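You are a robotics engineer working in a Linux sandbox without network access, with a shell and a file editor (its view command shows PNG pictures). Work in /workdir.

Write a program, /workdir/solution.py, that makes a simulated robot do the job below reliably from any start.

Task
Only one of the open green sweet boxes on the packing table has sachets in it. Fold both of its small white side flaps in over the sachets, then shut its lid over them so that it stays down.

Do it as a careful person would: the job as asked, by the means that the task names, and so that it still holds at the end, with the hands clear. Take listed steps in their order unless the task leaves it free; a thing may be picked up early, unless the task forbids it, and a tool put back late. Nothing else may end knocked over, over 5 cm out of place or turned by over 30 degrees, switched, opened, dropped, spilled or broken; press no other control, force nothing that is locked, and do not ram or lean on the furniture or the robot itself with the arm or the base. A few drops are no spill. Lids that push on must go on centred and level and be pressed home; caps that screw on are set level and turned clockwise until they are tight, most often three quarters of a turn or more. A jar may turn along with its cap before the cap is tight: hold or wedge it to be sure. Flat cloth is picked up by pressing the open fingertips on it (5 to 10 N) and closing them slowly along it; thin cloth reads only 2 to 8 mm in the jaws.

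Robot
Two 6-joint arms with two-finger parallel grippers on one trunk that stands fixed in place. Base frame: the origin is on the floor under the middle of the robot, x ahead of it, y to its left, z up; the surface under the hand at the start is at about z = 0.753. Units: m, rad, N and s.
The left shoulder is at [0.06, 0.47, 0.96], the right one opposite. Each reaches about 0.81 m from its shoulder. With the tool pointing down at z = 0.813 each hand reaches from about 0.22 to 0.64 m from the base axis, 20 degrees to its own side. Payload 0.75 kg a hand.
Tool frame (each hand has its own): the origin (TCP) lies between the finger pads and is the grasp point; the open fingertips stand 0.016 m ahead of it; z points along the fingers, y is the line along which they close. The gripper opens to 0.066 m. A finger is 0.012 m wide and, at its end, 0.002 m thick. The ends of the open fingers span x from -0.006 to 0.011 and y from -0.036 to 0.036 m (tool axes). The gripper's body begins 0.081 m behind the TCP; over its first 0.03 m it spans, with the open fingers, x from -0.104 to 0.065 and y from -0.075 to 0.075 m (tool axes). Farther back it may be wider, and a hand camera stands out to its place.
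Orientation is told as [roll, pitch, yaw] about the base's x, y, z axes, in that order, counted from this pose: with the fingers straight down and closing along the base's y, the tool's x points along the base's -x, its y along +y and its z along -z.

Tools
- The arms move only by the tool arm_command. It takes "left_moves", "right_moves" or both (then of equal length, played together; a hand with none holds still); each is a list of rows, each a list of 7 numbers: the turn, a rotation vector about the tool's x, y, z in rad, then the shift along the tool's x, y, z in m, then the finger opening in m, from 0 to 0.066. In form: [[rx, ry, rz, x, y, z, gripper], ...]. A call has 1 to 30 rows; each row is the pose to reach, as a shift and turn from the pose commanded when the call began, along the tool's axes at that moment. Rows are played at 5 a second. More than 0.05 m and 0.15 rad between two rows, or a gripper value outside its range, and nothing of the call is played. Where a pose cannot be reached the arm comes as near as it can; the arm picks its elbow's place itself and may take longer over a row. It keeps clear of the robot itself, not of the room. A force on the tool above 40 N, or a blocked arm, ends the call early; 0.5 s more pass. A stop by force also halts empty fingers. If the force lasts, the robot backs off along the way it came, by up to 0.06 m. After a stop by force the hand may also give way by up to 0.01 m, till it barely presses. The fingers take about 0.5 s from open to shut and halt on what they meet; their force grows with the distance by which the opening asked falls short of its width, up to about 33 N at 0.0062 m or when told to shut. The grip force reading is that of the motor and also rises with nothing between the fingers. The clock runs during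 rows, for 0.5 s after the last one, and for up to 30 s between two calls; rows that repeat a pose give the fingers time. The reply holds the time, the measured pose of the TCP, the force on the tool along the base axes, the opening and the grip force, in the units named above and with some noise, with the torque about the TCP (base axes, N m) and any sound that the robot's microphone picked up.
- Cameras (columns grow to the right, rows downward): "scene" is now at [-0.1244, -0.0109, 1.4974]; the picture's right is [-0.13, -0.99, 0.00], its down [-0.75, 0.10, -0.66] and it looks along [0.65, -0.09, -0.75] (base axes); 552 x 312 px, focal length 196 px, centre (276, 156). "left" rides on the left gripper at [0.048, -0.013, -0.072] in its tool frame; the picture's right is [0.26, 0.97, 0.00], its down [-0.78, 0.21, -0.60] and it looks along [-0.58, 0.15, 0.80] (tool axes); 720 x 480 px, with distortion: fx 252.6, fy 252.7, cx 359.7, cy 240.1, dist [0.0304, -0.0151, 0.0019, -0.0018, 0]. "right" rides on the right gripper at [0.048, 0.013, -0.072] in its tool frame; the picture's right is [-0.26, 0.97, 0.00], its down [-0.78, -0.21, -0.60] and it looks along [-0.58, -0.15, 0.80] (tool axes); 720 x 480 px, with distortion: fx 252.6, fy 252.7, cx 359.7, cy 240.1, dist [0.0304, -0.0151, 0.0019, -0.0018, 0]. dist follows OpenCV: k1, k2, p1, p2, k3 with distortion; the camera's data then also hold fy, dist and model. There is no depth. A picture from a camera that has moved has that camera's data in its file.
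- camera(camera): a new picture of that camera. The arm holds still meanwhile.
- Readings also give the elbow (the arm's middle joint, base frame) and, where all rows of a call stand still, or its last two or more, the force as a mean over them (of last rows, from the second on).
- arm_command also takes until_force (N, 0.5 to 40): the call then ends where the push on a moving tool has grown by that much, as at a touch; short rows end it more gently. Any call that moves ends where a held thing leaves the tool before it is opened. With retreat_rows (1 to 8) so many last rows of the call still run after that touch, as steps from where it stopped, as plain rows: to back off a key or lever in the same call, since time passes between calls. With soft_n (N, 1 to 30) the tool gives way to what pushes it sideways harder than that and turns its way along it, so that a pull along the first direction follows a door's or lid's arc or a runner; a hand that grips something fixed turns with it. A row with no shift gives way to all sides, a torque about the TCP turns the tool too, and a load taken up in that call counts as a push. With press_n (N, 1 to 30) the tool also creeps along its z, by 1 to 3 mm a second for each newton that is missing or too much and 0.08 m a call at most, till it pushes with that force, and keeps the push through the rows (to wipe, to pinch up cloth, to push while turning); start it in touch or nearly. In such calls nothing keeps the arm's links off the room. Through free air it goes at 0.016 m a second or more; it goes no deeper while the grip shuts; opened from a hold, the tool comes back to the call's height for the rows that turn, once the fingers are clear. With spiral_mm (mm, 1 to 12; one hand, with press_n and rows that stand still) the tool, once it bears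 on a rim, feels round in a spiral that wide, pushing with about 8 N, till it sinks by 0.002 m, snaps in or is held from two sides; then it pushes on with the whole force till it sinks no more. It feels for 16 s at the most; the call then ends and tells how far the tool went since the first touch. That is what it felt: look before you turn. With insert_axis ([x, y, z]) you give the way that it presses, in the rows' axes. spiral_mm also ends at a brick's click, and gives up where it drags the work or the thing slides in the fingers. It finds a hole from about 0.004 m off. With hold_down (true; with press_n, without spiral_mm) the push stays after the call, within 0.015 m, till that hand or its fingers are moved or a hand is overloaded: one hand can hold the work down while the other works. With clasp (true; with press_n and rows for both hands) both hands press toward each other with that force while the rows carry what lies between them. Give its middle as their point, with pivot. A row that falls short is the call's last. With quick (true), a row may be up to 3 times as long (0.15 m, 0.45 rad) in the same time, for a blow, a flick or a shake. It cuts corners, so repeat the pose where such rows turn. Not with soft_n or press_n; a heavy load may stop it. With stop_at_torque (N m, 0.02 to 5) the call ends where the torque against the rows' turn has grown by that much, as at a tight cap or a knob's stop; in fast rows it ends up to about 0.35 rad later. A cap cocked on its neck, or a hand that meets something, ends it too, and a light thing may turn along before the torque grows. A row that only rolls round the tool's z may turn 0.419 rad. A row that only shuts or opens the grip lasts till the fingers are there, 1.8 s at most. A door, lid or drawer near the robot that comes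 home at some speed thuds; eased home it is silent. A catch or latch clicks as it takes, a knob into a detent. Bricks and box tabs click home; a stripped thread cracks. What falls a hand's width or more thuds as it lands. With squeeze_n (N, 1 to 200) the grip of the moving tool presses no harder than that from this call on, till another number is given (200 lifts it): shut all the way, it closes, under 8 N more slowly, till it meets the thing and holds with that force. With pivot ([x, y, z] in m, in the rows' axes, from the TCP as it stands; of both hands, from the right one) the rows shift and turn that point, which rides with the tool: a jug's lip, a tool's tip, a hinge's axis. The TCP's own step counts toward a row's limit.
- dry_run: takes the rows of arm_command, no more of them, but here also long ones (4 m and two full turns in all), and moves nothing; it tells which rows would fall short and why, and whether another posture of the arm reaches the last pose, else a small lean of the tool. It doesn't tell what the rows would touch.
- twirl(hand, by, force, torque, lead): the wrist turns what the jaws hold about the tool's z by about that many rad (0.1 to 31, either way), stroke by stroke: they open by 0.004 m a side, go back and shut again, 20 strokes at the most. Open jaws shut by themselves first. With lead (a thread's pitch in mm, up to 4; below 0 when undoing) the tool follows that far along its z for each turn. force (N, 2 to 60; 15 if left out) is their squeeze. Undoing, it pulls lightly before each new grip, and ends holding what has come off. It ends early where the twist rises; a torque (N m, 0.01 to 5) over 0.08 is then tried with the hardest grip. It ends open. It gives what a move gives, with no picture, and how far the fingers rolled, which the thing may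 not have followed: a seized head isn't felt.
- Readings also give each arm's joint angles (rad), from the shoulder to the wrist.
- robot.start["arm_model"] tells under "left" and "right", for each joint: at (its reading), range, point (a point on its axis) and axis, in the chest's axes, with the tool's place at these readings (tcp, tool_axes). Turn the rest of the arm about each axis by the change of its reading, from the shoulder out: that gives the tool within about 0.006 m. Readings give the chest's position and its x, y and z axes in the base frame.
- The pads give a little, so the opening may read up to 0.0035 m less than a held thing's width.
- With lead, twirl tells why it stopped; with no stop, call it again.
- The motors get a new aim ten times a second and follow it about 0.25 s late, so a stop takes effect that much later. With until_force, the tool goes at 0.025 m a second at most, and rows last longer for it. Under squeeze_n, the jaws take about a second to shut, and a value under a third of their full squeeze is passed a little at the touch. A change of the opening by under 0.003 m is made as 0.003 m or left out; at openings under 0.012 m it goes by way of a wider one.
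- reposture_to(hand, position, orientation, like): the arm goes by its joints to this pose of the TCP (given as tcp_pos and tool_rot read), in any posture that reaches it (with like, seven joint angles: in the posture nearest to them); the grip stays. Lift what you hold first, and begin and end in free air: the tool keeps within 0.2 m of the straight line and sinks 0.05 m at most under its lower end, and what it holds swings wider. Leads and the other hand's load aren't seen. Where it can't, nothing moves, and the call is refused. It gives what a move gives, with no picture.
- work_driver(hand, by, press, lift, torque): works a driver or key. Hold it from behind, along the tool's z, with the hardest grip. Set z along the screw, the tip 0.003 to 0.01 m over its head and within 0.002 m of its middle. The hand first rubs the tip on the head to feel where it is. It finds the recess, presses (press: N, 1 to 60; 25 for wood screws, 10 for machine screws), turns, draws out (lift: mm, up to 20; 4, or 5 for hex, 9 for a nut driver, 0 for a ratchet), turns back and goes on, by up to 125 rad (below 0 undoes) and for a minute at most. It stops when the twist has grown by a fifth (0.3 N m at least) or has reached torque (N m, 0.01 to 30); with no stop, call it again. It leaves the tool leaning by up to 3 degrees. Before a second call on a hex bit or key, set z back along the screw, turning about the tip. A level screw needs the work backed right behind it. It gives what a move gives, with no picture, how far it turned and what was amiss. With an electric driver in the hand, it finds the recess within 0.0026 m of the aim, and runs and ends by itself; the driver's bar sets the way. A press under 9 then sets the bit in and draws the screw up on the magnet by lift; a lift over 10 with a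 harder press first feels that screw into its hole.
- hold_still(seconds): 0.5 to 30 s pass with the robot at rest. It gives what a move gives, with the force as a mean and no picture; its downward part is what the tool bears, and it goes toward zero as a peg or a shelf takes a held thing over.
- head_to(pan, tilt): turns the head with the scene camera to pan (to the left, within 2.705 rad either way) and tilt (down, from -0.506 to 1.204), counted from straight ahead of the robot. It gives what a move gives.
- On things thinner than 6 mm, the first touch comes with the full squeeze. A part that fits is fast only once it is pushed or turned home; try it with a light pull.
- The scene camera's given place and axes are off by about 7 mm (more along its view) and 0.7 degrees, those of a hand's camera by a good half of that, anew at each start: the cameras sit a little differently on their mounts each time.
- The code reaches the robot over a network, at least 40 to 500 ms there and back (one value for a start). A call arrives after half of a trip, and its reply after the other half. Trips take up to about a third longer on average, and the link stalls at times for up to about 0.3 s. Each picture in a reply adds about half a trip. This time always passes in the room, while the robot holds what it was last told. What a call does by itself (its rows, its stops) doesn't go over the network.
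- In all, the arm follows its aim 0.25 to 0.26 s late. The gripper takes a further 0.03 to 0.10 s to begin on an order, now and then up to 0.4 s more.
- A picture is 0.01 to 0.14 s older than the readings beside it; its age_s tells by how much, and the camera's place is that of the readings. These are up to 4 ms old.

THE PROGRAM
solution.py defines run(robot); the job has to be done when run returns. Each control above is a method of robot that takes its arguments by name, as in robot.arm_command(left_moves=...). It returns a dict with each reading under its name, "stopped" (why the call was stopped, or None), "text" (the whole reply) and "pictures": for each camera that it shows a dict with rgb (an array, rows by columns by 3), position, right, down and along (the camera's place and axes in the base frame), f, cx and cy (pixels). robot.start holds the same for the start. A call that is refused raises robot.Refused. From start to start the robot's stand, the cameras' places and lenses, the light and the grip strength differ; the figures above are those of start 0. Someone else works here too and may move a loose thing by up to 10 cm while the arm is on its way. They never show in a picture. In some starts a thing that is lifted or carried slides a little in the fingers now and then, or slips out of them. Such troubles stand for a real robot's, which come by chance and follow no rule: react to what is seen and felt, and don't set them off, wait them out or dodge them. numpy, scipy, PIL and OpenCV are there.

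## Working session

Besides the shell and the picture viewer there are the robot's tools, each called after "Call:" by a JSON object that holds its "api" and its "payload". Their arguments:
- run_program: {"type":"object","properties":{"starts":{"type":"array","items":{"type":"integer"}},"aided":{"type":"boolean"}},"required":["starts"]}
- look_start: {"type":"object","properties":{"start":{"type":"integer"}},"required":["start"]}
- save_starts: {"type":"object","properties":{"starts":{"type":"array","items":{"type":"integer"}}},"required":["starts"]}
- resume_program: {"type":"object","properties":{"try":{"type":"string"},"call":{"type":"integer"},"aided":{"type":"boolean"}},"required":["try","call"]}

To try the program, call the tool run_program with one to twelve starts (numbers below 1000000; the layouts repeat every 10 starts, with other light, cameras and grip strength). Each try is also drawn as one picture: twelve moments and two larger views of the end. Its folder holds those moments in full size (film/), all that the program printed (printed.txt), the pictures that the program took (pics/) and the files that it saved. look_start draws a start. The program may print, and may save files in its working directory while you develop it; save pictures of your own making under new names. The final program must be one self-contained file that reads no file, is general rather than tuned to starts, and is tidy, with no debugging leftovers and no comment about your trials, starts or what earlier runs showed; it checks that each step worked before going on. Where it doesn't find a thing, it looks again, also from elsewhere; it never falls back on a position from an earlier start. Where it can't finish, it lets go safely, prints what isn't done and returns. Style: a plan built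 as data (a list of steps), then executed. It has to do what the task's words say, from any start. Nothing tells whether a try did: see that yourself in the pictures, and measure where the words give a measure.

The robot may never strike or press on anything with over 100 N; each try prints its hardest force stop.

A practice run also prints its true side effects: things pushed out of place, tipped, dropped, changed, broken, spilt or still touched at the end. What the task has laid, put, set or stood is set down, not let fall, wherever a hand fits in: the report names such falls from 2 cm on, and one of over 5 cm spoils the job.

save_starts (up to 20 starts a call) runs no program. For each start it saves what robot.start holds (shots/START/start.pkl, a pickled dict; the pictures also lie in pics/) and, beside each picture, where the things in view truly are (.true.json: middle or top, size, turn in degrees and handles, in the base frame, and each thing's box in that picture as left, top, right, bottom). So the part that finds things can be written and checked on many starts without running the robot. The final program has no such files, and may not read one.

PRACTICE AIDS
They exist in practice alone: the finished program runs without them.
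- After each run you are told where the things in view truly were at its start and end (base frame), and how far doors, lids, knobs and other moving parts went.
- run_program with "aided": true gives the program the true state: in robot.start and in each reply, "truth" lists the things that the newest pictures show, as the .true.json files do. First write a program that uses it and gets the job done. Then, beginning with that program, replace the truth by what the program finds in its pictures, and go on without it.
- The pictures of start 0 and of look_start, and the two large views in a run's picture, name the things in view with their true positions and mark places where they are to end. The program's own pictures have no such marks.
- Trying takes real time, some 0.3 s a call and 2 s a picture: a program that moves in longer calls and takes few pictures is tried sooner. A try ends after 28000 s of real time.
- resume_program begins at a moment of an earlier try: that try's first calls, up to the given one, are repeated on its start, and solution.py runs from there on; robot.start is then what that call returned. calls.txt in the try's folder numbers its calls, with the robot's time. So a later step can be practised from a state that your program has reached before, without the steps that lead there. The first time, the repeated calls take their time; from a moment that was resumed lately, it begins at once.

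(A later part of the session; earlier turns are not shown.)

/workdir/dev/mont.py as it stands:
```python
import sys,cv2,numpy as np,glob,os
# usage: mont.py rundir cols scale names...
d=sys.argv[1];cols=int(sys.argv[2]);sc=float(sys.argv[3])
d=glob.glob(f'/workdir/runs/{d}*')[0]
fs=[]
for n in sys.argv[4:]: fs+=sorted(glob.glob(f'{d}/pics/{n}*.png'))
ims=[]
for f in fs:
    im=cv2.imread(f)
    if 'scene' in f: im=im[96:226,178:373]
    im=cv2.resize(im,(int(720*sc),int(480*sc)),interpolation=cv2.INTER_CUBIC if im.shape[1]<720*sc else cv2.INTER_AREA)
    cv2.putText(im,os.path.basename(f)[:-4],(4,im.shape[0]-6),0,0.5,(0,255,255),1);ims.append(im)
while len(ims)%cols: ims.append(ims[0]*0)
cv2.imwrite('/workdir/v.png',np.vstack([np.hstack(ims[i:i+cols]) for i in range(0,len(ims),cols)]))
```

Call:
{"api": "run_program", "payload": {"starts": [2,3,4,5,6,7], "aided": true}}

```text
start 2: the program ran to its end; ended at 46 s after 40 calls; force stops 0; side effects: none; picture: runs/010_start2/film.png
truly, at the start (base frame, m): left packed box left dust flap middle [0.427, 0.022, 0.824], turned to 60.0 degrees (shut 0.0, open 150.0); left packed box right dust flap middle [0.403, -0.107, 0.824], turned to 60.0 degrees (shut 0.0, open 150.0); left packed box lid middle [0.463, -0.051, 0.868], turned to 88.0 degrees (shut 0.0, open 115.0); left packed box tuck flap middle [0.455, -0.05, 0.928], turned to 62.1 degrees (shut 10.0, open 80.0); right packed box left dust flap middle [0.452, -0.195, 0.813], turned to -0.0 degrees (shut 0.0, open 150.0); right packed box tuck flap middle [0.425, -0.271, 0.805], turned to 10.0 degrees (shut 10.0, open 80.0); right packed box lid middle [0.473, -0.25, 0.815], turned to -0.0 degrees (shut 0.0, open 115.0); packed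 sweet box middle [0.473, -0.251, 0.781], turned -67.0 degrees; packed sweet box middle [0.412, -0.042, 0.781], turned -101.0 degrees; sweet sachet middle [0.414, -0.042, 0.77], turned -10.0 degrees; sweet sachet middle [0.414, -0.042, 0.765], turned -10.0 degrees; sweet sachet middle [0.414, -0.032, 0.759], turned -10.0 degrees; sweet sachet middle [0.413, -0.022, 0.753], turned -10.0 degrees; tape roll middle [0.542, -0.457, 0.82], turned -161.0 degrees; tape dispenser middle [0.513, -0.467, 0.794], turned -71.0 degrees; sweet sachet middle [0.591, -0.3, 0.751], turned 151.0 degrees
truly, at the end (base frame, m): left packed box left dust flap middle [0.426, 0.012, 0.813], turned to -0.0 degrees (shut 0.0, open 150.0); left packed box right dust flap middle [0.405, -0.105, 0.813], turned to -0.0 degrees (shut 0.0, open 150.0); left packed box lid middle [0.414, -0.046, 0.815], turned to 0.9 degrees (shut 0.0, open 115.0); right packed box left dust flap middle [0.452, -0.195, 0.813], turned to -0.0 degrees (shut 0.0, open 150.0); left packed box tuck flap middle [0.355, -0.035, 0.81], turned to 63.7 degrees (shut 10.0, open 80.0); right packed box lid middle [0.473, -0.25, 0.815], turned to -0.0 degrees (shut 0.0, open 115.0); packed sweet box middle [0.413, -0.046, 0.781], turned -100.0 degrees; packed sweet box middle [0.473, -0.251, 0.781], turned -67.0 degrees; tuck flap middle [0.459, 0.273, 0.749], turned to -0.3 degrees (shut 0.0, open 90.0); tuck flap middle [0.459, 0.277, 0.749], turned to -0.3 degrees (shut 0.0, open 90.0); tuck flap middle [0.406, 0.322, 0.755], turned to -0.0 degrees (shut 0.0, open 90.0); tuck flap middle [0.421, 0.322, 0.751], turned to 0.0 degrees (shut 0.0, open 90.0); tuck flap middle [0.425, 0.329, 0.754], turned to 0.0 degrees (shut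 0.0, open 90.0); lid panel middle [0.459, 0.328, 0.75], turned to 0.8 degrees (shut 0.0, open 90.0); sweet sachet middle [0.631, -0.039, 0.751], turned -84.0 degrees; upper dust flap middle [0.345, 0.349, 0.75], turned to 0.0 degrees (shut 0.0, open 90.0)
truly, parts that move: left packed box left dust flap turns from 0 (shut) to 150 (open) degrees: 60 at the start, -0 to 60 on the way, -0 at the end; left packed box right dust flap turns from 0 (shut) to 150 (open) degrees: 60 at the start, -0 to 60 on the way, -0 at the end; left packed box lid turns from 0 (shut) to 115 (open) degrees: 88 at the start, 0.6 to 88 on the way, 0.9 at the end; left packed box tuck flap turns from 10 (shut) to 80 (open) degrees: 62.1 at the start, 62.1 to 69.2 on the way, 63.7 at the end; right packed box left dust flap turns from 0 (shut) to 150 (open) degrees: -0 at the start, -0 to -0 on the way, -0 at the end; right packed box tuck flap turns from 10 (shut) to 80 (open) degrees: 10 at the start, 10 to 10 on the way, 10 at the end; right packed box lid turns from 0 (shut) to 115 (open) degrees: -0 at the start, -0 to -0 on the way, -0 at the end; tuck flap turns from 0 (shut) to 90 (open) degrees: -0.3 at the start, -0.3 to -0.3 on the way, -0.3 at the end

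start 3: the program ran to its end; ended at 57 s after 40 calls; force stops 0; side effects: none; picture: runs/010_start3/film.png
truly, at the start (base frame, m): left packed box left dust flap middle [0.43, 0.055, 0.83], turned to 60.0 degrees (shut 0.0, open 150.0); left packed box right dust flap middle [0.404, -0.074, 0.83], turned to 60.0 degrees (shut 0.0, open 150.0); left packed box lid middle [0.465, -0.019, 0.874], turned to 88.0 degrees (shut 0.0, open 115.0); left packed box tuck flap middle [0.457, -0.018, 0.933], turned to 62.1 degrees (shut 10.0, open 80.0); right packed box tuck flap middle [0.425, -0.238, 0.81], turned to 10.0 degrees (shut 10.0, open 80.0); right packed box left dust flap middle [0.452, -0.163, 0.819], turned to -0.0 degrees (shut 0.0, open 150.0); right packed box lid middle [0.473, -0.219, 0.82], turned to -0.0 degrees (shut 0.0, open 115.0); packed sweet box middle [0.472, -0.219, 0.786], turned -68.0 degrees; packed sweet box middle [0.414, -0.009, 0.786], turned -101.0 degrees; sweet sachet middle [0.416, -0.01, 0.776], turned -11.0 degrees; sweet sachet middle [0.416, -0.01, 0.77], turned -11.0 degrees; sweet sachet middle [0.416, 0.0, 0.764], turned -11.0 degrees; sweet sachet middle [0.415, 0.01, 0.758], turned -11.0 degrees; tape roll middle [0.539, -0.426, 0.825], turned -162.0 degrees; sweet sachet middle [0.59, -0.269, 0.756], turned 151.0 degrees; tape dispenser middle [0.51, -0.435, 0.799], turned -72.0 degrees
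truly, at the end (base frame, m): left packed box left dust flap middle [0.429, 0.048, 0.819], turned to -0.0 degrees (shut 0.0, open 150.0); left packed box right dust flap middle [0.405, -0.068, 0.819], turned to -0.0 degrees (shut 0.0, open 150.0); left packed box lid middle [0.415, -0.009, 0.821], turned to 1.0 degrees (shut 0.0, open 115.0); right packed box left dust flap middle [0.452, -0.163, 0.819], turned to -0.0 degrees (shut 0.0, open 150.0); left packed box tuck flap middle [0.356, 0.002, 0.816], turned to 62.1 degrees (shut 10.0, open 80.0); right packed box lid middle [0.473, -0.219, 0.82], turned to -0.0 degrees (shut 0.0, open 115.0); packed sweet box middle [0.414, -0.009, 0.786], turned -101.0 degrees; packed sweet box middle [0.472, -0.219, 0.786], turned -68.0 degrees; tuck flap middle [0.464, 0.305, 0.754], turned to -0.3 degrees (shut 0.0, open 90.0); tuck flap middle [0.465, 0.309, 0.755], turned to -0.3 degrees (shut 0.0, open 90.0); tuck flap middle [0.412, 0.355, 0.76], turned to -0.0 degrees (shut 0.0, open 90.0); tuck flap middle [0.427, 0.354, 0.756], turned to 0.0 degrees (shut 0.0, open 90.0); tuck flap middle [0.432, 0.362, 0.759], turned to 0.0 degrees (shut 0.0, open 90.0); lid panel middle [0.465, 0.36, 0.756], turned to 0.8 degrees (shut 0.0, open 90.0); sweet sachet middle [0.633, -0.009, 0.756], turned -84.0 degrees; upper dust flap middle [0.351, 0.382, 0.755], turned to 0.0 degrees (shut 0.0, open 90.0)
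truly, parts that move: left packed box left dust flap turns from 0 (shut) to 150 (open) degrees: 60 at the start, -0 to 60 on the way, -0 at the end; left packed box right dust flap turns from 0 (shut) to 150 (open) degrees: 60 at the start, -0 to 60 on the way, -0 at the end; left packed box lid turns from 0 (shut) to 115 (open) degrees: 88 at the start, 1 to 88 on the way, 1 at the end; left packed box tuck flap turns from 10 (shut) to 80 (open) degrees: 62.1 at the start, 62.1 to 62.1 on the way, 62.1 at the end; right packed box tuck flap turns from 10 (shut) to 80 (open) degrees: 10 at the start, 10 to 10 on the way, 10 at the end; right packed box left dust flap turns from 0 (shut) to 150 (open) degrees: -0 at the start, -0 to -0 on the way, -0 at the end; right packed box lid turns from 0 (shut) to 115 (open) degrees: -0 at the start, -0 to -0 on the way, -0 at the end; tuck flap turns from 0 (shut) to 90 (open) degrees: -0.3 at the start, -0.3 to -0.3 on the way, -0.3 at the end

start 4: the program ran to its end; ended at 58 s after 40 calls; force stops 0; side effects: none; picture: runs/010_start4/film.png
truly, at the start (base frame, m): left packed box left dust flap middle [0.398, 0.125, 0.821], turned to 60.0 degrees (shut 0.0, open 150.0); left packed box right dust flap middle [0.378, -0.005, 0.821], turned to 60.0 degrees (shut 0.0, open 150.0); left packed box lid middle [0.437, 0.052, 0.865], turned to 88.0 degrees (shut 0.0, open 115.0); left packed box tuck flap middle [0.429, 0.054, 0.924], turned to 62.1 degrees (shut 10.0, open 80.0); right packed box left dust flap middle [0.431, -0.091, 0.81], turned to -0.0 degrees (shut 0.0, open 150.0); right packed box tuck flap middle [0.407, -0.168, 0.802], turned to 10.0 degrees (shut 10.0, open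 80.0); right packed box lid middle [0.454, -0.146, 0.811], turned to -0.0 degrees (shut 0.0, open 115.0); packed sweet box middle [0.385, 0.06, 0.778], turned -98.0 degrees; sweet sachet middle [0.388, 0.06, 0.767], turned -8.0 degrees; sweet sachet middle [0.388, 0.06, 0.761], turned -8.0 degrees; sweet sachet middle [0.387, 0.07, 0.756], turned -8.0 degrees; sweet sachet middle [0.386, 0.08, 0.75], turned -8.0 degrees; packed sweet box middle [0.454, -0.146, 0.778], turned -65.0 degrees; tuck flap middle [0.42, 0.377, 0.745], turned to -0.3 degrees (shut 0.0, open 90.0); tuck flap middle [0.42, 0.381, 0.746], turned to -0.3 degrees (shut 0.0, open 90.0); tuck flap middle [0.365, 0.424, 0.752], turned to -0.0 degrees (shut 0.0, open 90.0)
truly, at the end (base frame, m): left packed box left dust flap middle [0.396, 0.117, 0.81], turned to -0.0 degrees (shut 0.0, open 150.0); left packed box right dust flap middle [0.379, 0.0, 0.81], turned to -0.0 degrees (shut 0.0, open 150.0); left packed box lid middle [0.386, 0.059, 0.814], turned to 2.3 degrees (shut 0.0, open 115.0); right packed box left dust flap middle [0.431, -0.091, 0.81], turned to -0.0 degrees (shut 0.0, open 150.0); left packed box tuck flap middle [0.326, 0.068, 0.81], turned to 62.1 degrees (shut 10.0, open 80.0); right packed box lid middle [0.454, -0.146, 0.811], turned to -0.0 degrees (shut 0.0, open 115.0); packed sweet box middle [0.385, 0.059, 0.778], turned -99.0 degrees; packed sweet box middle [0.454, -0.146, 0.778], turned -65.0 degrees; tuck flap middle [0.42, 0.377, 0.745], turned to -0.3 degrees (shut 0.0, open 90.0); tuck flap middle [0.42, 0.381, 0.746], turned to -0.3 degrees (shut 0.0, open 90.0); tuck flap middle [0.365, 0.424, 0.752], turned to -0.0 degrees (shut 0.0, open 90.0); tuck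 flap middle [0.38, 0.424, 0.748], turned to 0.0 degrees (shut 0.0, open 90.0); lid panel middle [0.418, 0.432, 0.747], turned to 0.8 degrees (shut 0.0, open 90.0); sweet sachet middle [0.604, 0.071, 0.748], turned -81.0 degrees; upper dust flap middle [0.305, 0.454, 0.748], turned to 0.3 degrees (shut 0.0, open 90.0); sweet sachet middle [0.51, 0.427, 0.755], turned 42.0 degrees
truly, parts that move: left packed box left dust flap turns from 0 (shut) to 150 (open) degrees: 60 at the start, -0 to 60 on the way, -0 at the end; left packed box right dust flap turns from 0 (shut) to 150 (open) degrees: 60 at the start, -0 to 60 on the way, -0 at the end; left packed box lid turns from 0 (shut) to 115 (open) degrees: 88 at the start, 2.3 to 88 on the way, 2.3 at the end; left packed box tuck flap turns from 10 (shut) to 80 (open) degrees: 62.1 at the start, 62.1 to 62.1 on the way, 62.1 at the end; right packed box left dust flap turns from 0 (shut) to 150 (open) degrees: -0 at the start, -0 to -0 on the way, -0 at the end; right packed box tuck flap turns from 10 (shut) to 80 (open) degrees: 10 at the start, 10 to 10 on the way, 10 at the end; right packed box lid turns from 0 (shut) to 115 (open) degrees: -0 at the start, -0 to -0 on the way, -0 at the end; tuck flap turns from 0 (shut) to 90 (open) degrees: -0.3 at the start, -0.3 to -0.3 on the way, -0.3 at the end

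start 5: the program ran to its end; ended at 47 s after 40 calls; force stops 0; side effects: none; picture: runs/010_start5/film.png
truly, at the start (base frame, m): left packed box left dust flap middle [0.384, 0.045, 0.834], turned to 60.0 degrees (shut 0.0, open 150.0); left packed box right dust flap middle [0.35, -0.082, 0.834], turned to 60.0 degrees (shut 0.0, open 150.0); left packed box lid middle [0.414, -0.031, 0.877], turned to 88.0 degrees (shut 0.0, open 115.0); left packed box tuck flap middle [0.407, -0.029, 0.937], turned to 62.1 degrees (shut 10.0, open 80.0); right packed box left dust flap middle [0.393, -0.174, 0.822], turned to -0.0 degrees (shut 0.0, open 150.0); right packed box lid middle [0.41, -0.231, 0.824], turned to -0.0 degrees (shut 0.0, open 115.0); right packed box tuck flap middle [0.361, -0.247, 0.814], turned to 10.0 degrees (shut 10.0, open 80.0); packed sweet box middle [0.409, -0.231, 0.79], turned -71.0 degrees; packed sweet box middle [0.364, -0.018, 0.79], turned -105.0 degrees; sweet sachet middle [0.367, -0.019, 0.779], turned -15.0 degrees; sweet sachet middle [0.367, -0.019, 0.774], turned -15.0 degrees; sweet sachet middle [0.367, -0.009, 0.768], turned -15.0 degrees; sweet sachet middle [0.367, 0.001, 0.762], turned -15.0 degrees; sweet sachet middle [0.524, -0.288, 0.76], turned 147.0 degrees; tape hub middle [0.463, -0.442, 0.829], turned -166.0 degrees; tape roll middle [0.463, -0.442, 0.829], turned -166.0 degrees
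truly, at the end (base frame, m): left packed box left dust flap middle [0.381, 0.04, 0.822], turned to -0.0 degrees (shut 0.0, open 150.0); left packed box right dust flap middle [0.351, -0.075, 0.822], turned to -0.0 degrees (shut 0.0, open 150.0); left packed box lid middle [0.364, -0.017, 0.825], turned to 1.1 degrees (shut 0.0, open 115.0); right packed box left dust flap middle [0.393, -0.174, 0.822], turned to -0.0 degrees (shut 0.0, open 150.0); left packed box tuck flap middle [0.306, -0.001, 0.819], turned to 59.8 degrees (shut 10.0, open 80.0); packed sweet box middle [0.363, -0.016, 0.79], turned -105.0 degrees; right packed box lid middle [0.41, -0.231, 0.824], turned to -0.0 degrees (shut 0.0, open 115.0); packed sweet box middle [0.409, -0.231, 0.79], turned -71.0 degrees; tuck flap middle [0.434, 0.293, 0.758], turned to -0.3 degrees (shut 0.0, open 90.0); tuck flap middle [0.435, 0.297, 0.758], turned to -0.3 degrees (shut 0.0, open 90.0); tuck flap middle [0.385, 0.346, 0.764], turned to -0.0 degrees (shut 0.0, open 90.0); tuck flap middle [0.4, 0.344, 0.76], turned to 0.0 degrees (shut 0.0, open 90.0); tuck flap middle [0.405, 0.351, 0.763], turned to 0.0 degrees (shut 0.0, open 90.0); lid panel middle [0.438, 0.348, 0.759], turned to 0.8 degrees (shut 0.0, open 90.0); upper dust flap middle [0.326, 0.377, 0.759], turned to 0.0 degrees (shut 0.0, open 90.0); sweet sachet middle [0.583, -0.031, 0.76], turned -88.0 degrees
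truly, parts that move: left packed box left dust flap turns from 0 (shut) to 150 (open) degrees: 60 at the start, -0 to 60 on the way, -0 at the end; left packed box right dust flap turns from 0 (shut) to 150 (open) degrees: 60 at the start, -0 to 60 on the way, -0 at the end; left packed box lid turns from 0 (shut) to 115 (open) degrees: 88 at the start, 0.4 to 88 on the way, 1.1 at the end; left packed box tuck flap turns from 10 (shut) to 80 (open) degrees: 62.1 at the start, 59.8 to 75.1 on the way, 59.8 at the end; right packed box left dust flap turns from 0 (shut) to 150 (open) degrees: -0 at the start, -0 to -0 on the way, -0 at the end; right packed box lid turns from 0 (shut) to 115 (open) degrees: -0 at the start, -0 to -0 on the way, -0 at the end; right packed box tuck flap turns from 10 (shut) to 80 (open) degrees: 10 at the start, 10 to 10 on the way, 10 at the end; tuck flap turns from 0 (shut) to 90 (open) degrees: -0.3 at the start, -0.3 to -0.3 on the way, -0.3 at the end

start 6: the program ran to its end; ended at 49 s after 40 calls; force stops 0; side effects: none; picture: runs/010_start6/film.png
truly, at the start (base frame, m): left packed box left dust flap middle [0.423, 0.042, 0.823], turned to 60.0 degrees (shut 0.0, open 150.0); left packed box right dust flap middle [0.399, -0.087, 0.823], turned to 60.0 degrees (shut 0.0, open 150.0); left packed box lid middle [0.459, -0.032, 0.866], turned to 88.0 degrees (shut 0.0, open 115.0); left packed box tuck flap middle [0.451, -0.03, 0.926], turned to 62.1 degrees (shut 10.0, open 80.0); right packed box left dust flap middle [0.448, -0.175, 0.811], turned to -0.0 degrees (shut 0.0, open 150.0); right packed box tuck flap middle [0.422, -0.251, 0.803], turned to 10.0 degrees (shut 10.0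, open 80.0); right packed box lid middle [0.47, -0.231, 0.813], turned to -0.0 degrees (shut 0.0, open 115.0); packed sweet box middle [0.408, -0.022, 0.779], turned -101.0 degrees; packed sweet box middle [0.469, -0.231, 0.779], turned -67.0 degrees; sweet sachet middle [0.41, -0.023, 0.769], turned -10.0 degrees; sweet sachet middle [0.41, -0.023, 0.763], turned -10.0 degrees; sweet sachet middle [0.41, -0.013, 0.757], turned -10.0 degrees; sweet sachet middle [0.409, -0.003, 0.751], turned -10.0 degrees; tuck flap middle [0.401, 0.342, 0.753], turned to -0.0 degrees (shut 0.0, open 90.0); tuck flap middle [0.454, 0.293, 0.747], turned to -0.3 degrees (shut 0.0, open 90.0); tuck flap middle [0.454, 0.297, 0.748], turned to -0.3 degrees (shut 0.0, open 90.0)
truly, at the end (base frame, m): left packed box left dust flap middle [0.424, 0.043, 0.811], turned to -0.0 degrees (shut 0.0, open 150.0); left packed box right dust flap middle [0.402, -0.074, 0.811], turned to -0.0 degrees (shut 0.0, open 150.0); left packed box lid middle [0.411, -0.015, 0.815], turned to 1.9 degrees (shut 0.0, open 115.0); right packed box left dust flap middle [0.448, -0.175, 0.811], turned to -0.0 degrees (shut 0.0, open 150.0); left packed box tuck flap middle [0.352, -0.004, 0.81], turned to 62.1 degrees (shut 10.0, open 80.0); right packed box tuck flap middle [0.422, -0.251, 0.803], turned to 10.0 degrees (shut 10.0, open 80.0); packed sweet box middle [0.411, -0.015, 0.779], turned -101.0 degrees; right packed box lid middle [0.47, -0.231, 0.813], turned to -0.0 degrees (shut 0.0, open 115.0); packed sweet box middle [0.469, -0.231, 0.779], turned -67.0 degrees; tuck flap middle [0.454, 0.293, 0.747], turned to -0.3 degrees (shut 0.0, open 90.0); tuck flap middle [0.454, 0.297, 0.748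], turned to -0.3 degrees (shut 0.0, open 90.0); tuck flap middle [0.401, 0.342, 0.753], turned to -0.0 degrees (shut 0.0, open 90.0); tuck flap middle [0.416, 0.341, 0.749], turned to 0.0 degrees (shut 0.0, open 90.0); tuck flap middle [0.421, 0.349, 0.752], turned to 0.0 degrees (shut 0.0, open 90.0); lid panel middle [0.452, 0.344, 0.747], turned to 0.4 degrees (shut 0.0, open 90.0); lid panel middle [0.454, 0.348, 0.748], turned to 0.8 degrees (shut 0.0, open 90.0)
truly, parts that move: left packed box left dust flap turns from 0 (shut) to 150 (open) degrees: 60 at the start, -0 to 60 on the way, -0 at the end; left packed box right dust flap turns from 0 (shut) to 150 (open) degrees: 60 at the start, -0 to 60 on the way, -0 at the end; left packed box lid turns from 0 (shut) to 115 (open) degrees: 88 at the start, 1.9 to 88 on the way, 1.9 at the end; left packed box tuck flap turns from 10 (shut) to 80 (open) degrees: 62.1 at the start, 62.1 to 62.1 on the way, 62.1 at the end; right packed box left dust flap turns from 0 (shut) to 150 (open) degrees: -0 at the start, -0 to -0 on the way, -0 at the end; right packed box tuck flap turns from 10 (shut) to 80 (open) degrees: 10 at the start, 10 to 10 on the way, 10 at the end; right packed box lid turns from 0 (shut) to 115 (open) degrees: -0 at the start, -0 to -0 on the way, -0 at the end; tuck flap turns from 0 (shut) to 90 (open) degrees: -0 at the start, -0 to -0 on the way, -0 at the end

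start 7: the program ran to its end; ended at 61 s after 40 calls; force stops 0; side effects: none; picture: runs/010_start7/film.png
truly, at the start (base frame, m): left packed box left dust flap middle [0.395, 0.047, 0.818], turned to 60.0 degrees (shut 0.0, open 150.0); left packed box right dust flap middle [0.37, -0.081, 0.818], turned to 60.0 degrees (shut 0.0, open 150.0); left packed box lid middle [0.431, -0.026, 0.862], turned to 88.0 degrees (shut 0.0, open 115.0); left packed box tuck flap middle [0.423, -0.025, 0.921], turned to 62.1 degrees (shut 10.0, open 80.0); right packed box left dust flap middle [0.419, -0.17, 0.807], turned to -0.0 degrees (shut 0.0, open 150.0); right packed box lid middle [0.441, -0.225, 0.808], turned to -0.0 degrees (shut 0.0, open 115.0); right packed box tuck flap middle [0.393, -0.246, 0.799], turned to 10.0 degrees (shut 10.0, open 80.0); packed sweet box middle [0.44, -0.226, 0.775], turned -67.0 degrees; packed sweet box middle [0.38, -0.017, 0.775], turned -101.0 degrees; sweet sachet middle [0.382, -0.017, 0.764], turned -11.0 degrees; sweet sachet middle [0.382, -0.007, 0.753], turned -11.0 degrees; sweet sachet middle [0.381, 0.003, 0.747], turned -11.0 degrees; sweet sachet middle [0.382, -0.017, 0.758], turned -11.0 degrees; tuck flap middle [0.427, 0.299, 0.742], turned to -0.3 degrees (shut 0.0, open 90.0); tuck flap middle [0.427, 0.302, 0.743], turned to -0.3 degrees (shut 0.0, open 90.0); sweet sachet middle [0.559, -0.275, 0.745], turned 151.0 degrees
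truly, at the end (base frame, m): left packed box left dust flap middle [0.396, 0.046, 0.807], turned to -0.0 degrees (shut 0.0, open 150.0); left packed box right dust flap middle [0.374, -0.071, 0.807], turned to -0.0 degrees (shut 0.0, open 150.0); left packed box lid middle [0.383, -0.012, 0.809], turned to 0.8 degrees (shut 0.0, open 115.0); left packed box tuck flap middle [0.323, -0.001, 0.804], turned to 66.6 degrees (shut 10.0, open 80.0); right packed box left dust flap middle [0.419, -0.17, 0.807], turned to -0.0 degrees (shut 0.0, open 150.0); packed sweet box middle [0.382, -0.012, 0.775], turned -101.0 degrees; right packed box tuck flap middle [0.393, -0.246, 0.799], turned to 10.0 degrees (shut 10.0, open 80.0); right packed box lid middle [0.441, -0.225, 0.808], turned to -0.0 degrees (shut 0.0, open 115.0); packed sweet box middle [0.44, -0.226, 0.775], turned -67.0 degrees; tuck flap middle [0.427, 0.299, 0.742], turned to -0.3 degrees (shut 0.0, open 90.0); tuck flap middle [0.427, 0.302, 0.743], turned to -0.3 degrees (shut 0.0, open 90.0); tuck flap middle [0.374, 0.348, 0.749], turned to -0.0 degrees (shut 0.0, open 90.0); tuck flap middle [0.389, 0.347, 0.745], turned to 0.0 degrees (shut 0.0, open 90.0); tuck flap middle [0.394, 0.355, 0.747], turned to 0.0 degrees (shut 0.0, open 90.0); lid panel middle [0.425, 0.35, 0.743], turned to 0.4 degrees (shut 0.0, open 90.0); lid panel middle [0.427, 0.354, 0.744], turned to 0.8 degrees (shut 0.0, open 90.0)
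truly, parts that move: left packed box left dust flap turns from 0 (shut) to 150 (open) degrees: 60 at the start, -0 to 60 on the way, -0 at the end; left packed box right dust flap turns from 0 (shut) to 150 (open) degrees: 60 at the start, -0 to 60 on the way, -0 at the end; left packed box lid turns from 0 (shut) to 115 (open) degrees: 88 at the start, 0.8 to 88 on the way, 0.8 at the end; left packed box tuck flap turns from 10 (shut) to 80 (open) degrees: 62.1 at the start, 62.1 to 66.6 on the way, 66.6 at the end; right packed box left dust flap turns from 0 (shut) to 150 (open) degrees: -0 at the start, -0 to -0 on the way, -0 at the end; right packed box lid turns from 0 (shut) to 115 (open) degrees: -0 at the start, -0 to -0 on the way, -0 at the end; right packed box tuck flap turns from 10 (shut) to 80 (open) degrees: 10 at the start, 10 to 10 on the way, 10 at the end; tuck flap turns from 0 (shut) to 90 (open) degrees: -0.3 at the start, -0.3 to -0.3 on the way, -0.3 at the end
```

```bash
cd /workdir; ls runs/010_start3/pics | head -50 | tr '\n' ' '; cd dev; python3 mont.py 010_start3 3 0.7 '*left' 
```

```text
000_left.json 000_left.png 000_right.json 000_right.png 000_scene.json 000_scene.png 004_left.json 004_left.png 005_right.json 005_right.png 007_scene.json 007_scene.png 009_left.json 009_left.png 010_right.json 010_right.png 012_left.json 012_left.png 014_right.json 014_right.png 022_left.json 022_left.png 023_right.json 023_right.png 024_scene.json 024_scene.png 026_left.json 026_left.png 027_right.json 027_right.png 031_right.json 031_right.png 032_left.json 032_left.png 035_right.json 035_right.png 036_left.json 036_left.png 038_right.json 038_right.png 039_left.json 039_left.png 045_left.json 045_left.png 046_right.json 046_right.png 047_scene.json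 047_scene.png 
```

View /workdir/v.png

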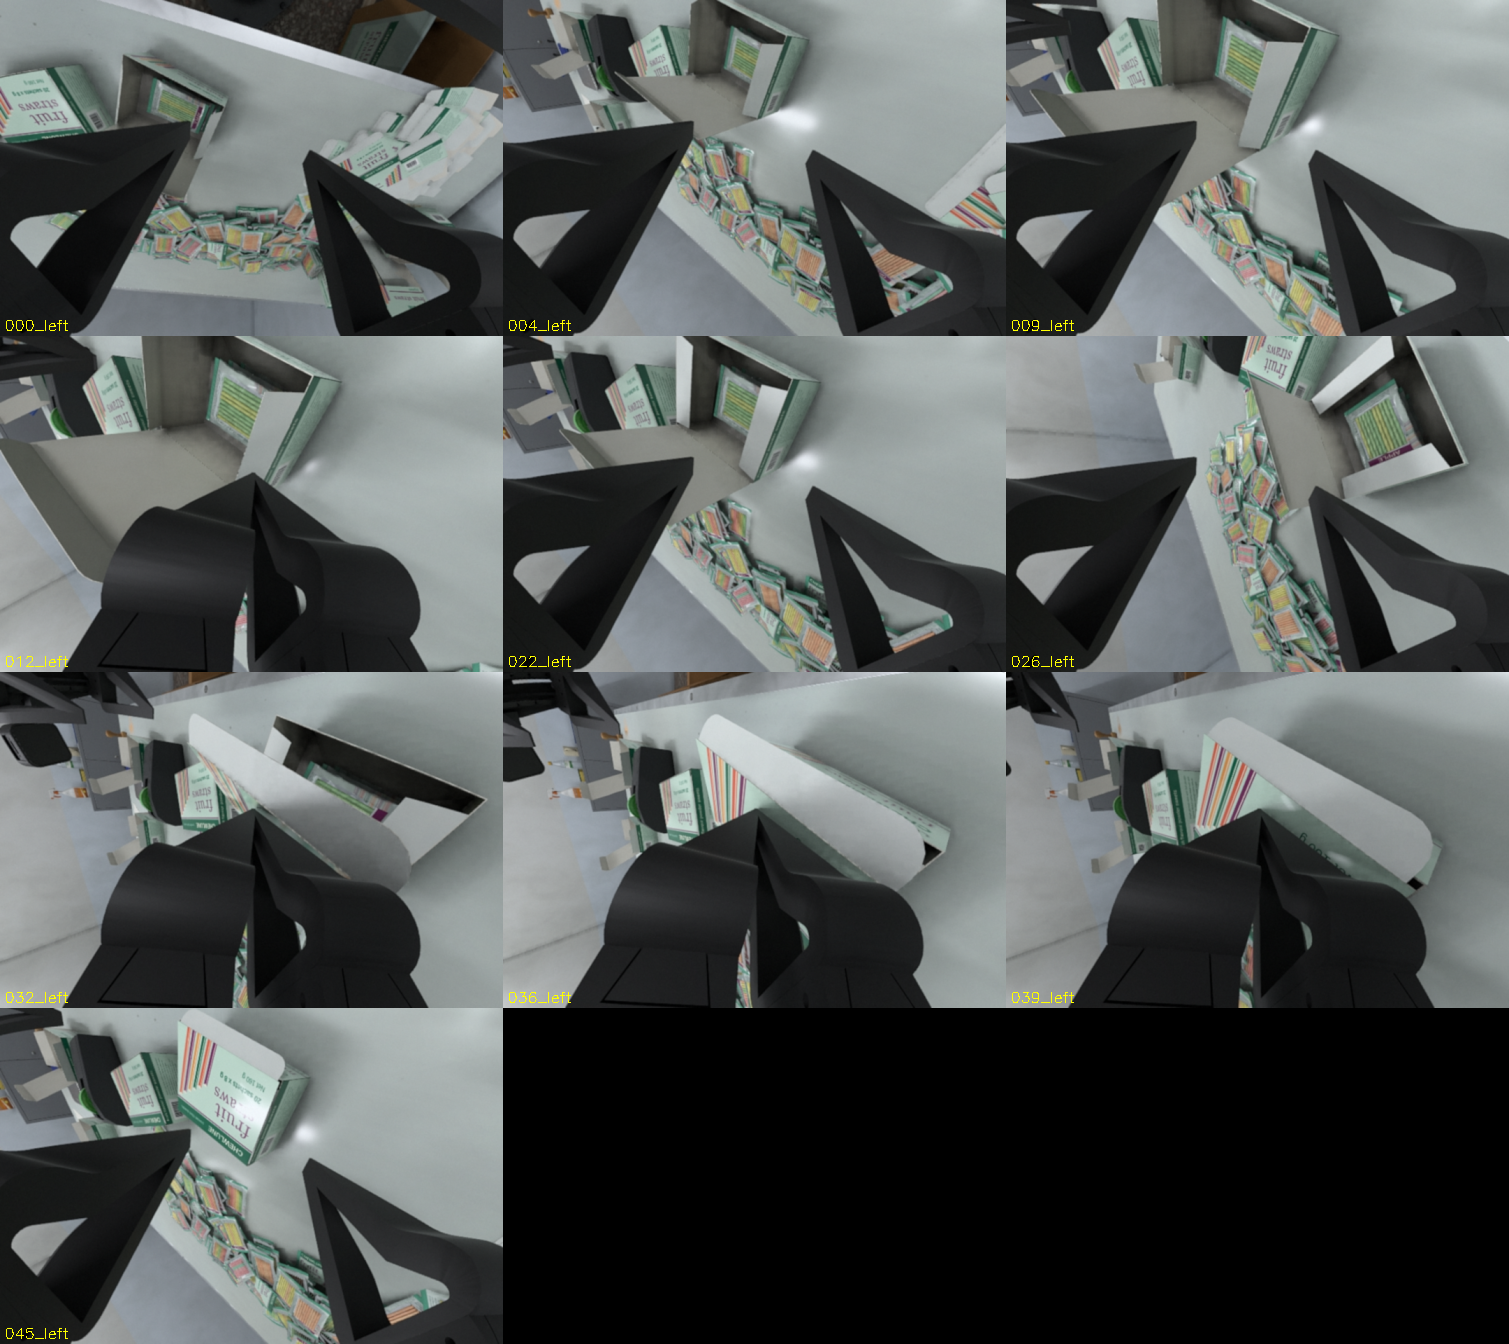

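```bash
cd /workdir/dev; cat > zoom.py <<'E'
import sys,cv2,numpy as np
# zoom.py k file x0 y0 x1 y1 [file ...]
k=int(sys.argv[1]);a=sys.argv[2:];ims=[]
for i in range(0,len(a),5):
    x0,y0,x1,y1=map(int,a[i+1:i+5]);im=cv2.imread('/workdir/'+a[i])[y0:y1,x0:x1]
    im=cv2.resize(im,None,fx=k,fy=k,interpolation=cv2.INTER_CUBIC)
    for x in range((x0+19)//20*20,x1,20):
        X=int((x-x0+.5)*k);cv2.line(im,(X,0),(X,6),(0,0,255));cv2.putText(im,str(x),(X-10,16),0,.35,(0,0,255))
        for y in range((y0+19)//20*20,y1,20): cv2.circle(im,(X,int((y-y0+.5)*k)),1,(0,0,255),-1)
    for y in range((y0+19)//20*20,y1,20):
        Y=int((y-y0+.5)*k);cv2.line(im,(0,Y),(6,Y),(0,0,255));cv2.putText(im,str(y),(8,Y+4),0,.35,(0,0,255))
    ims.append(im)
H=max(i.shape[0] for i in ims)
cv2.imwrite('/workdir/v.png',np.hstack([np.pad(i,((0,H-i.shape[0]),(0,4),(0,0))) for i in ims]))
E
python3 zoom.py 3 runs/010_start3/pics/026_left.png 330 0 680 280 runs/010_start3/pics/012_left.png 190 0 500 230
```

```text
(no output)
```

View /workdir/v.png

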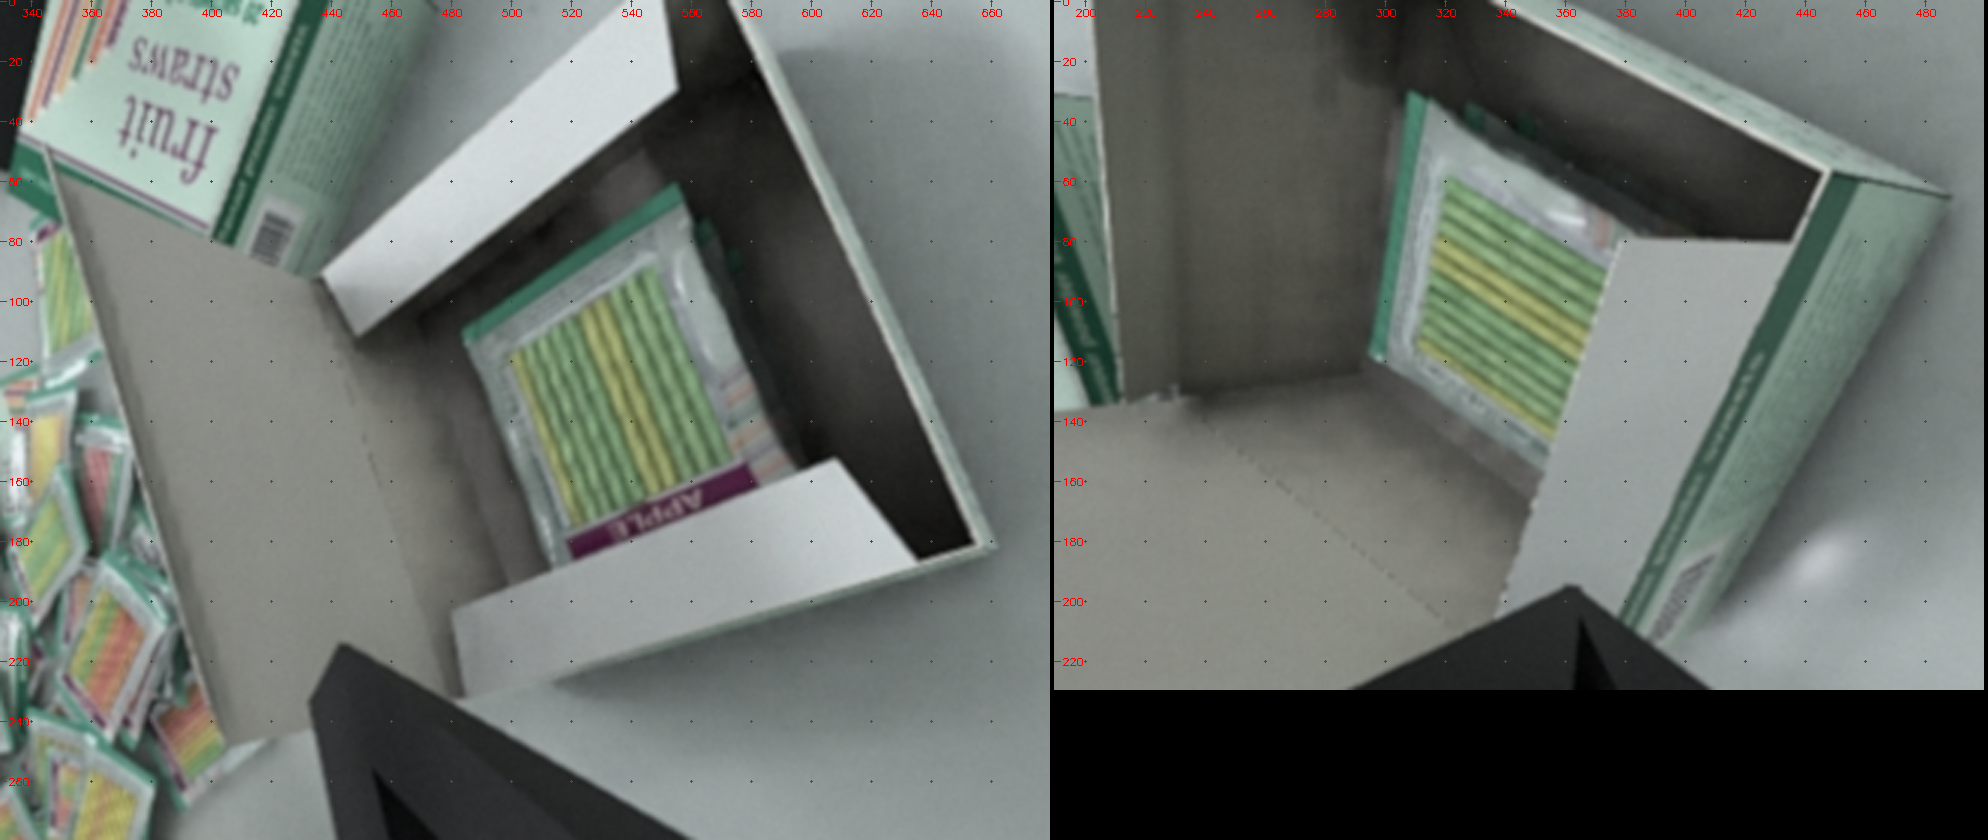

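```bash
cd /workdir/dev; python3 zoom.py 3 runs/010_start3/pics/045_left.png 240 0 460 230 runs/010_start3/pics/046_right.png 260 0 480 230 runs/010_start3/pics/027_right.png 250 20 490 280
```

```text
(no output)
```

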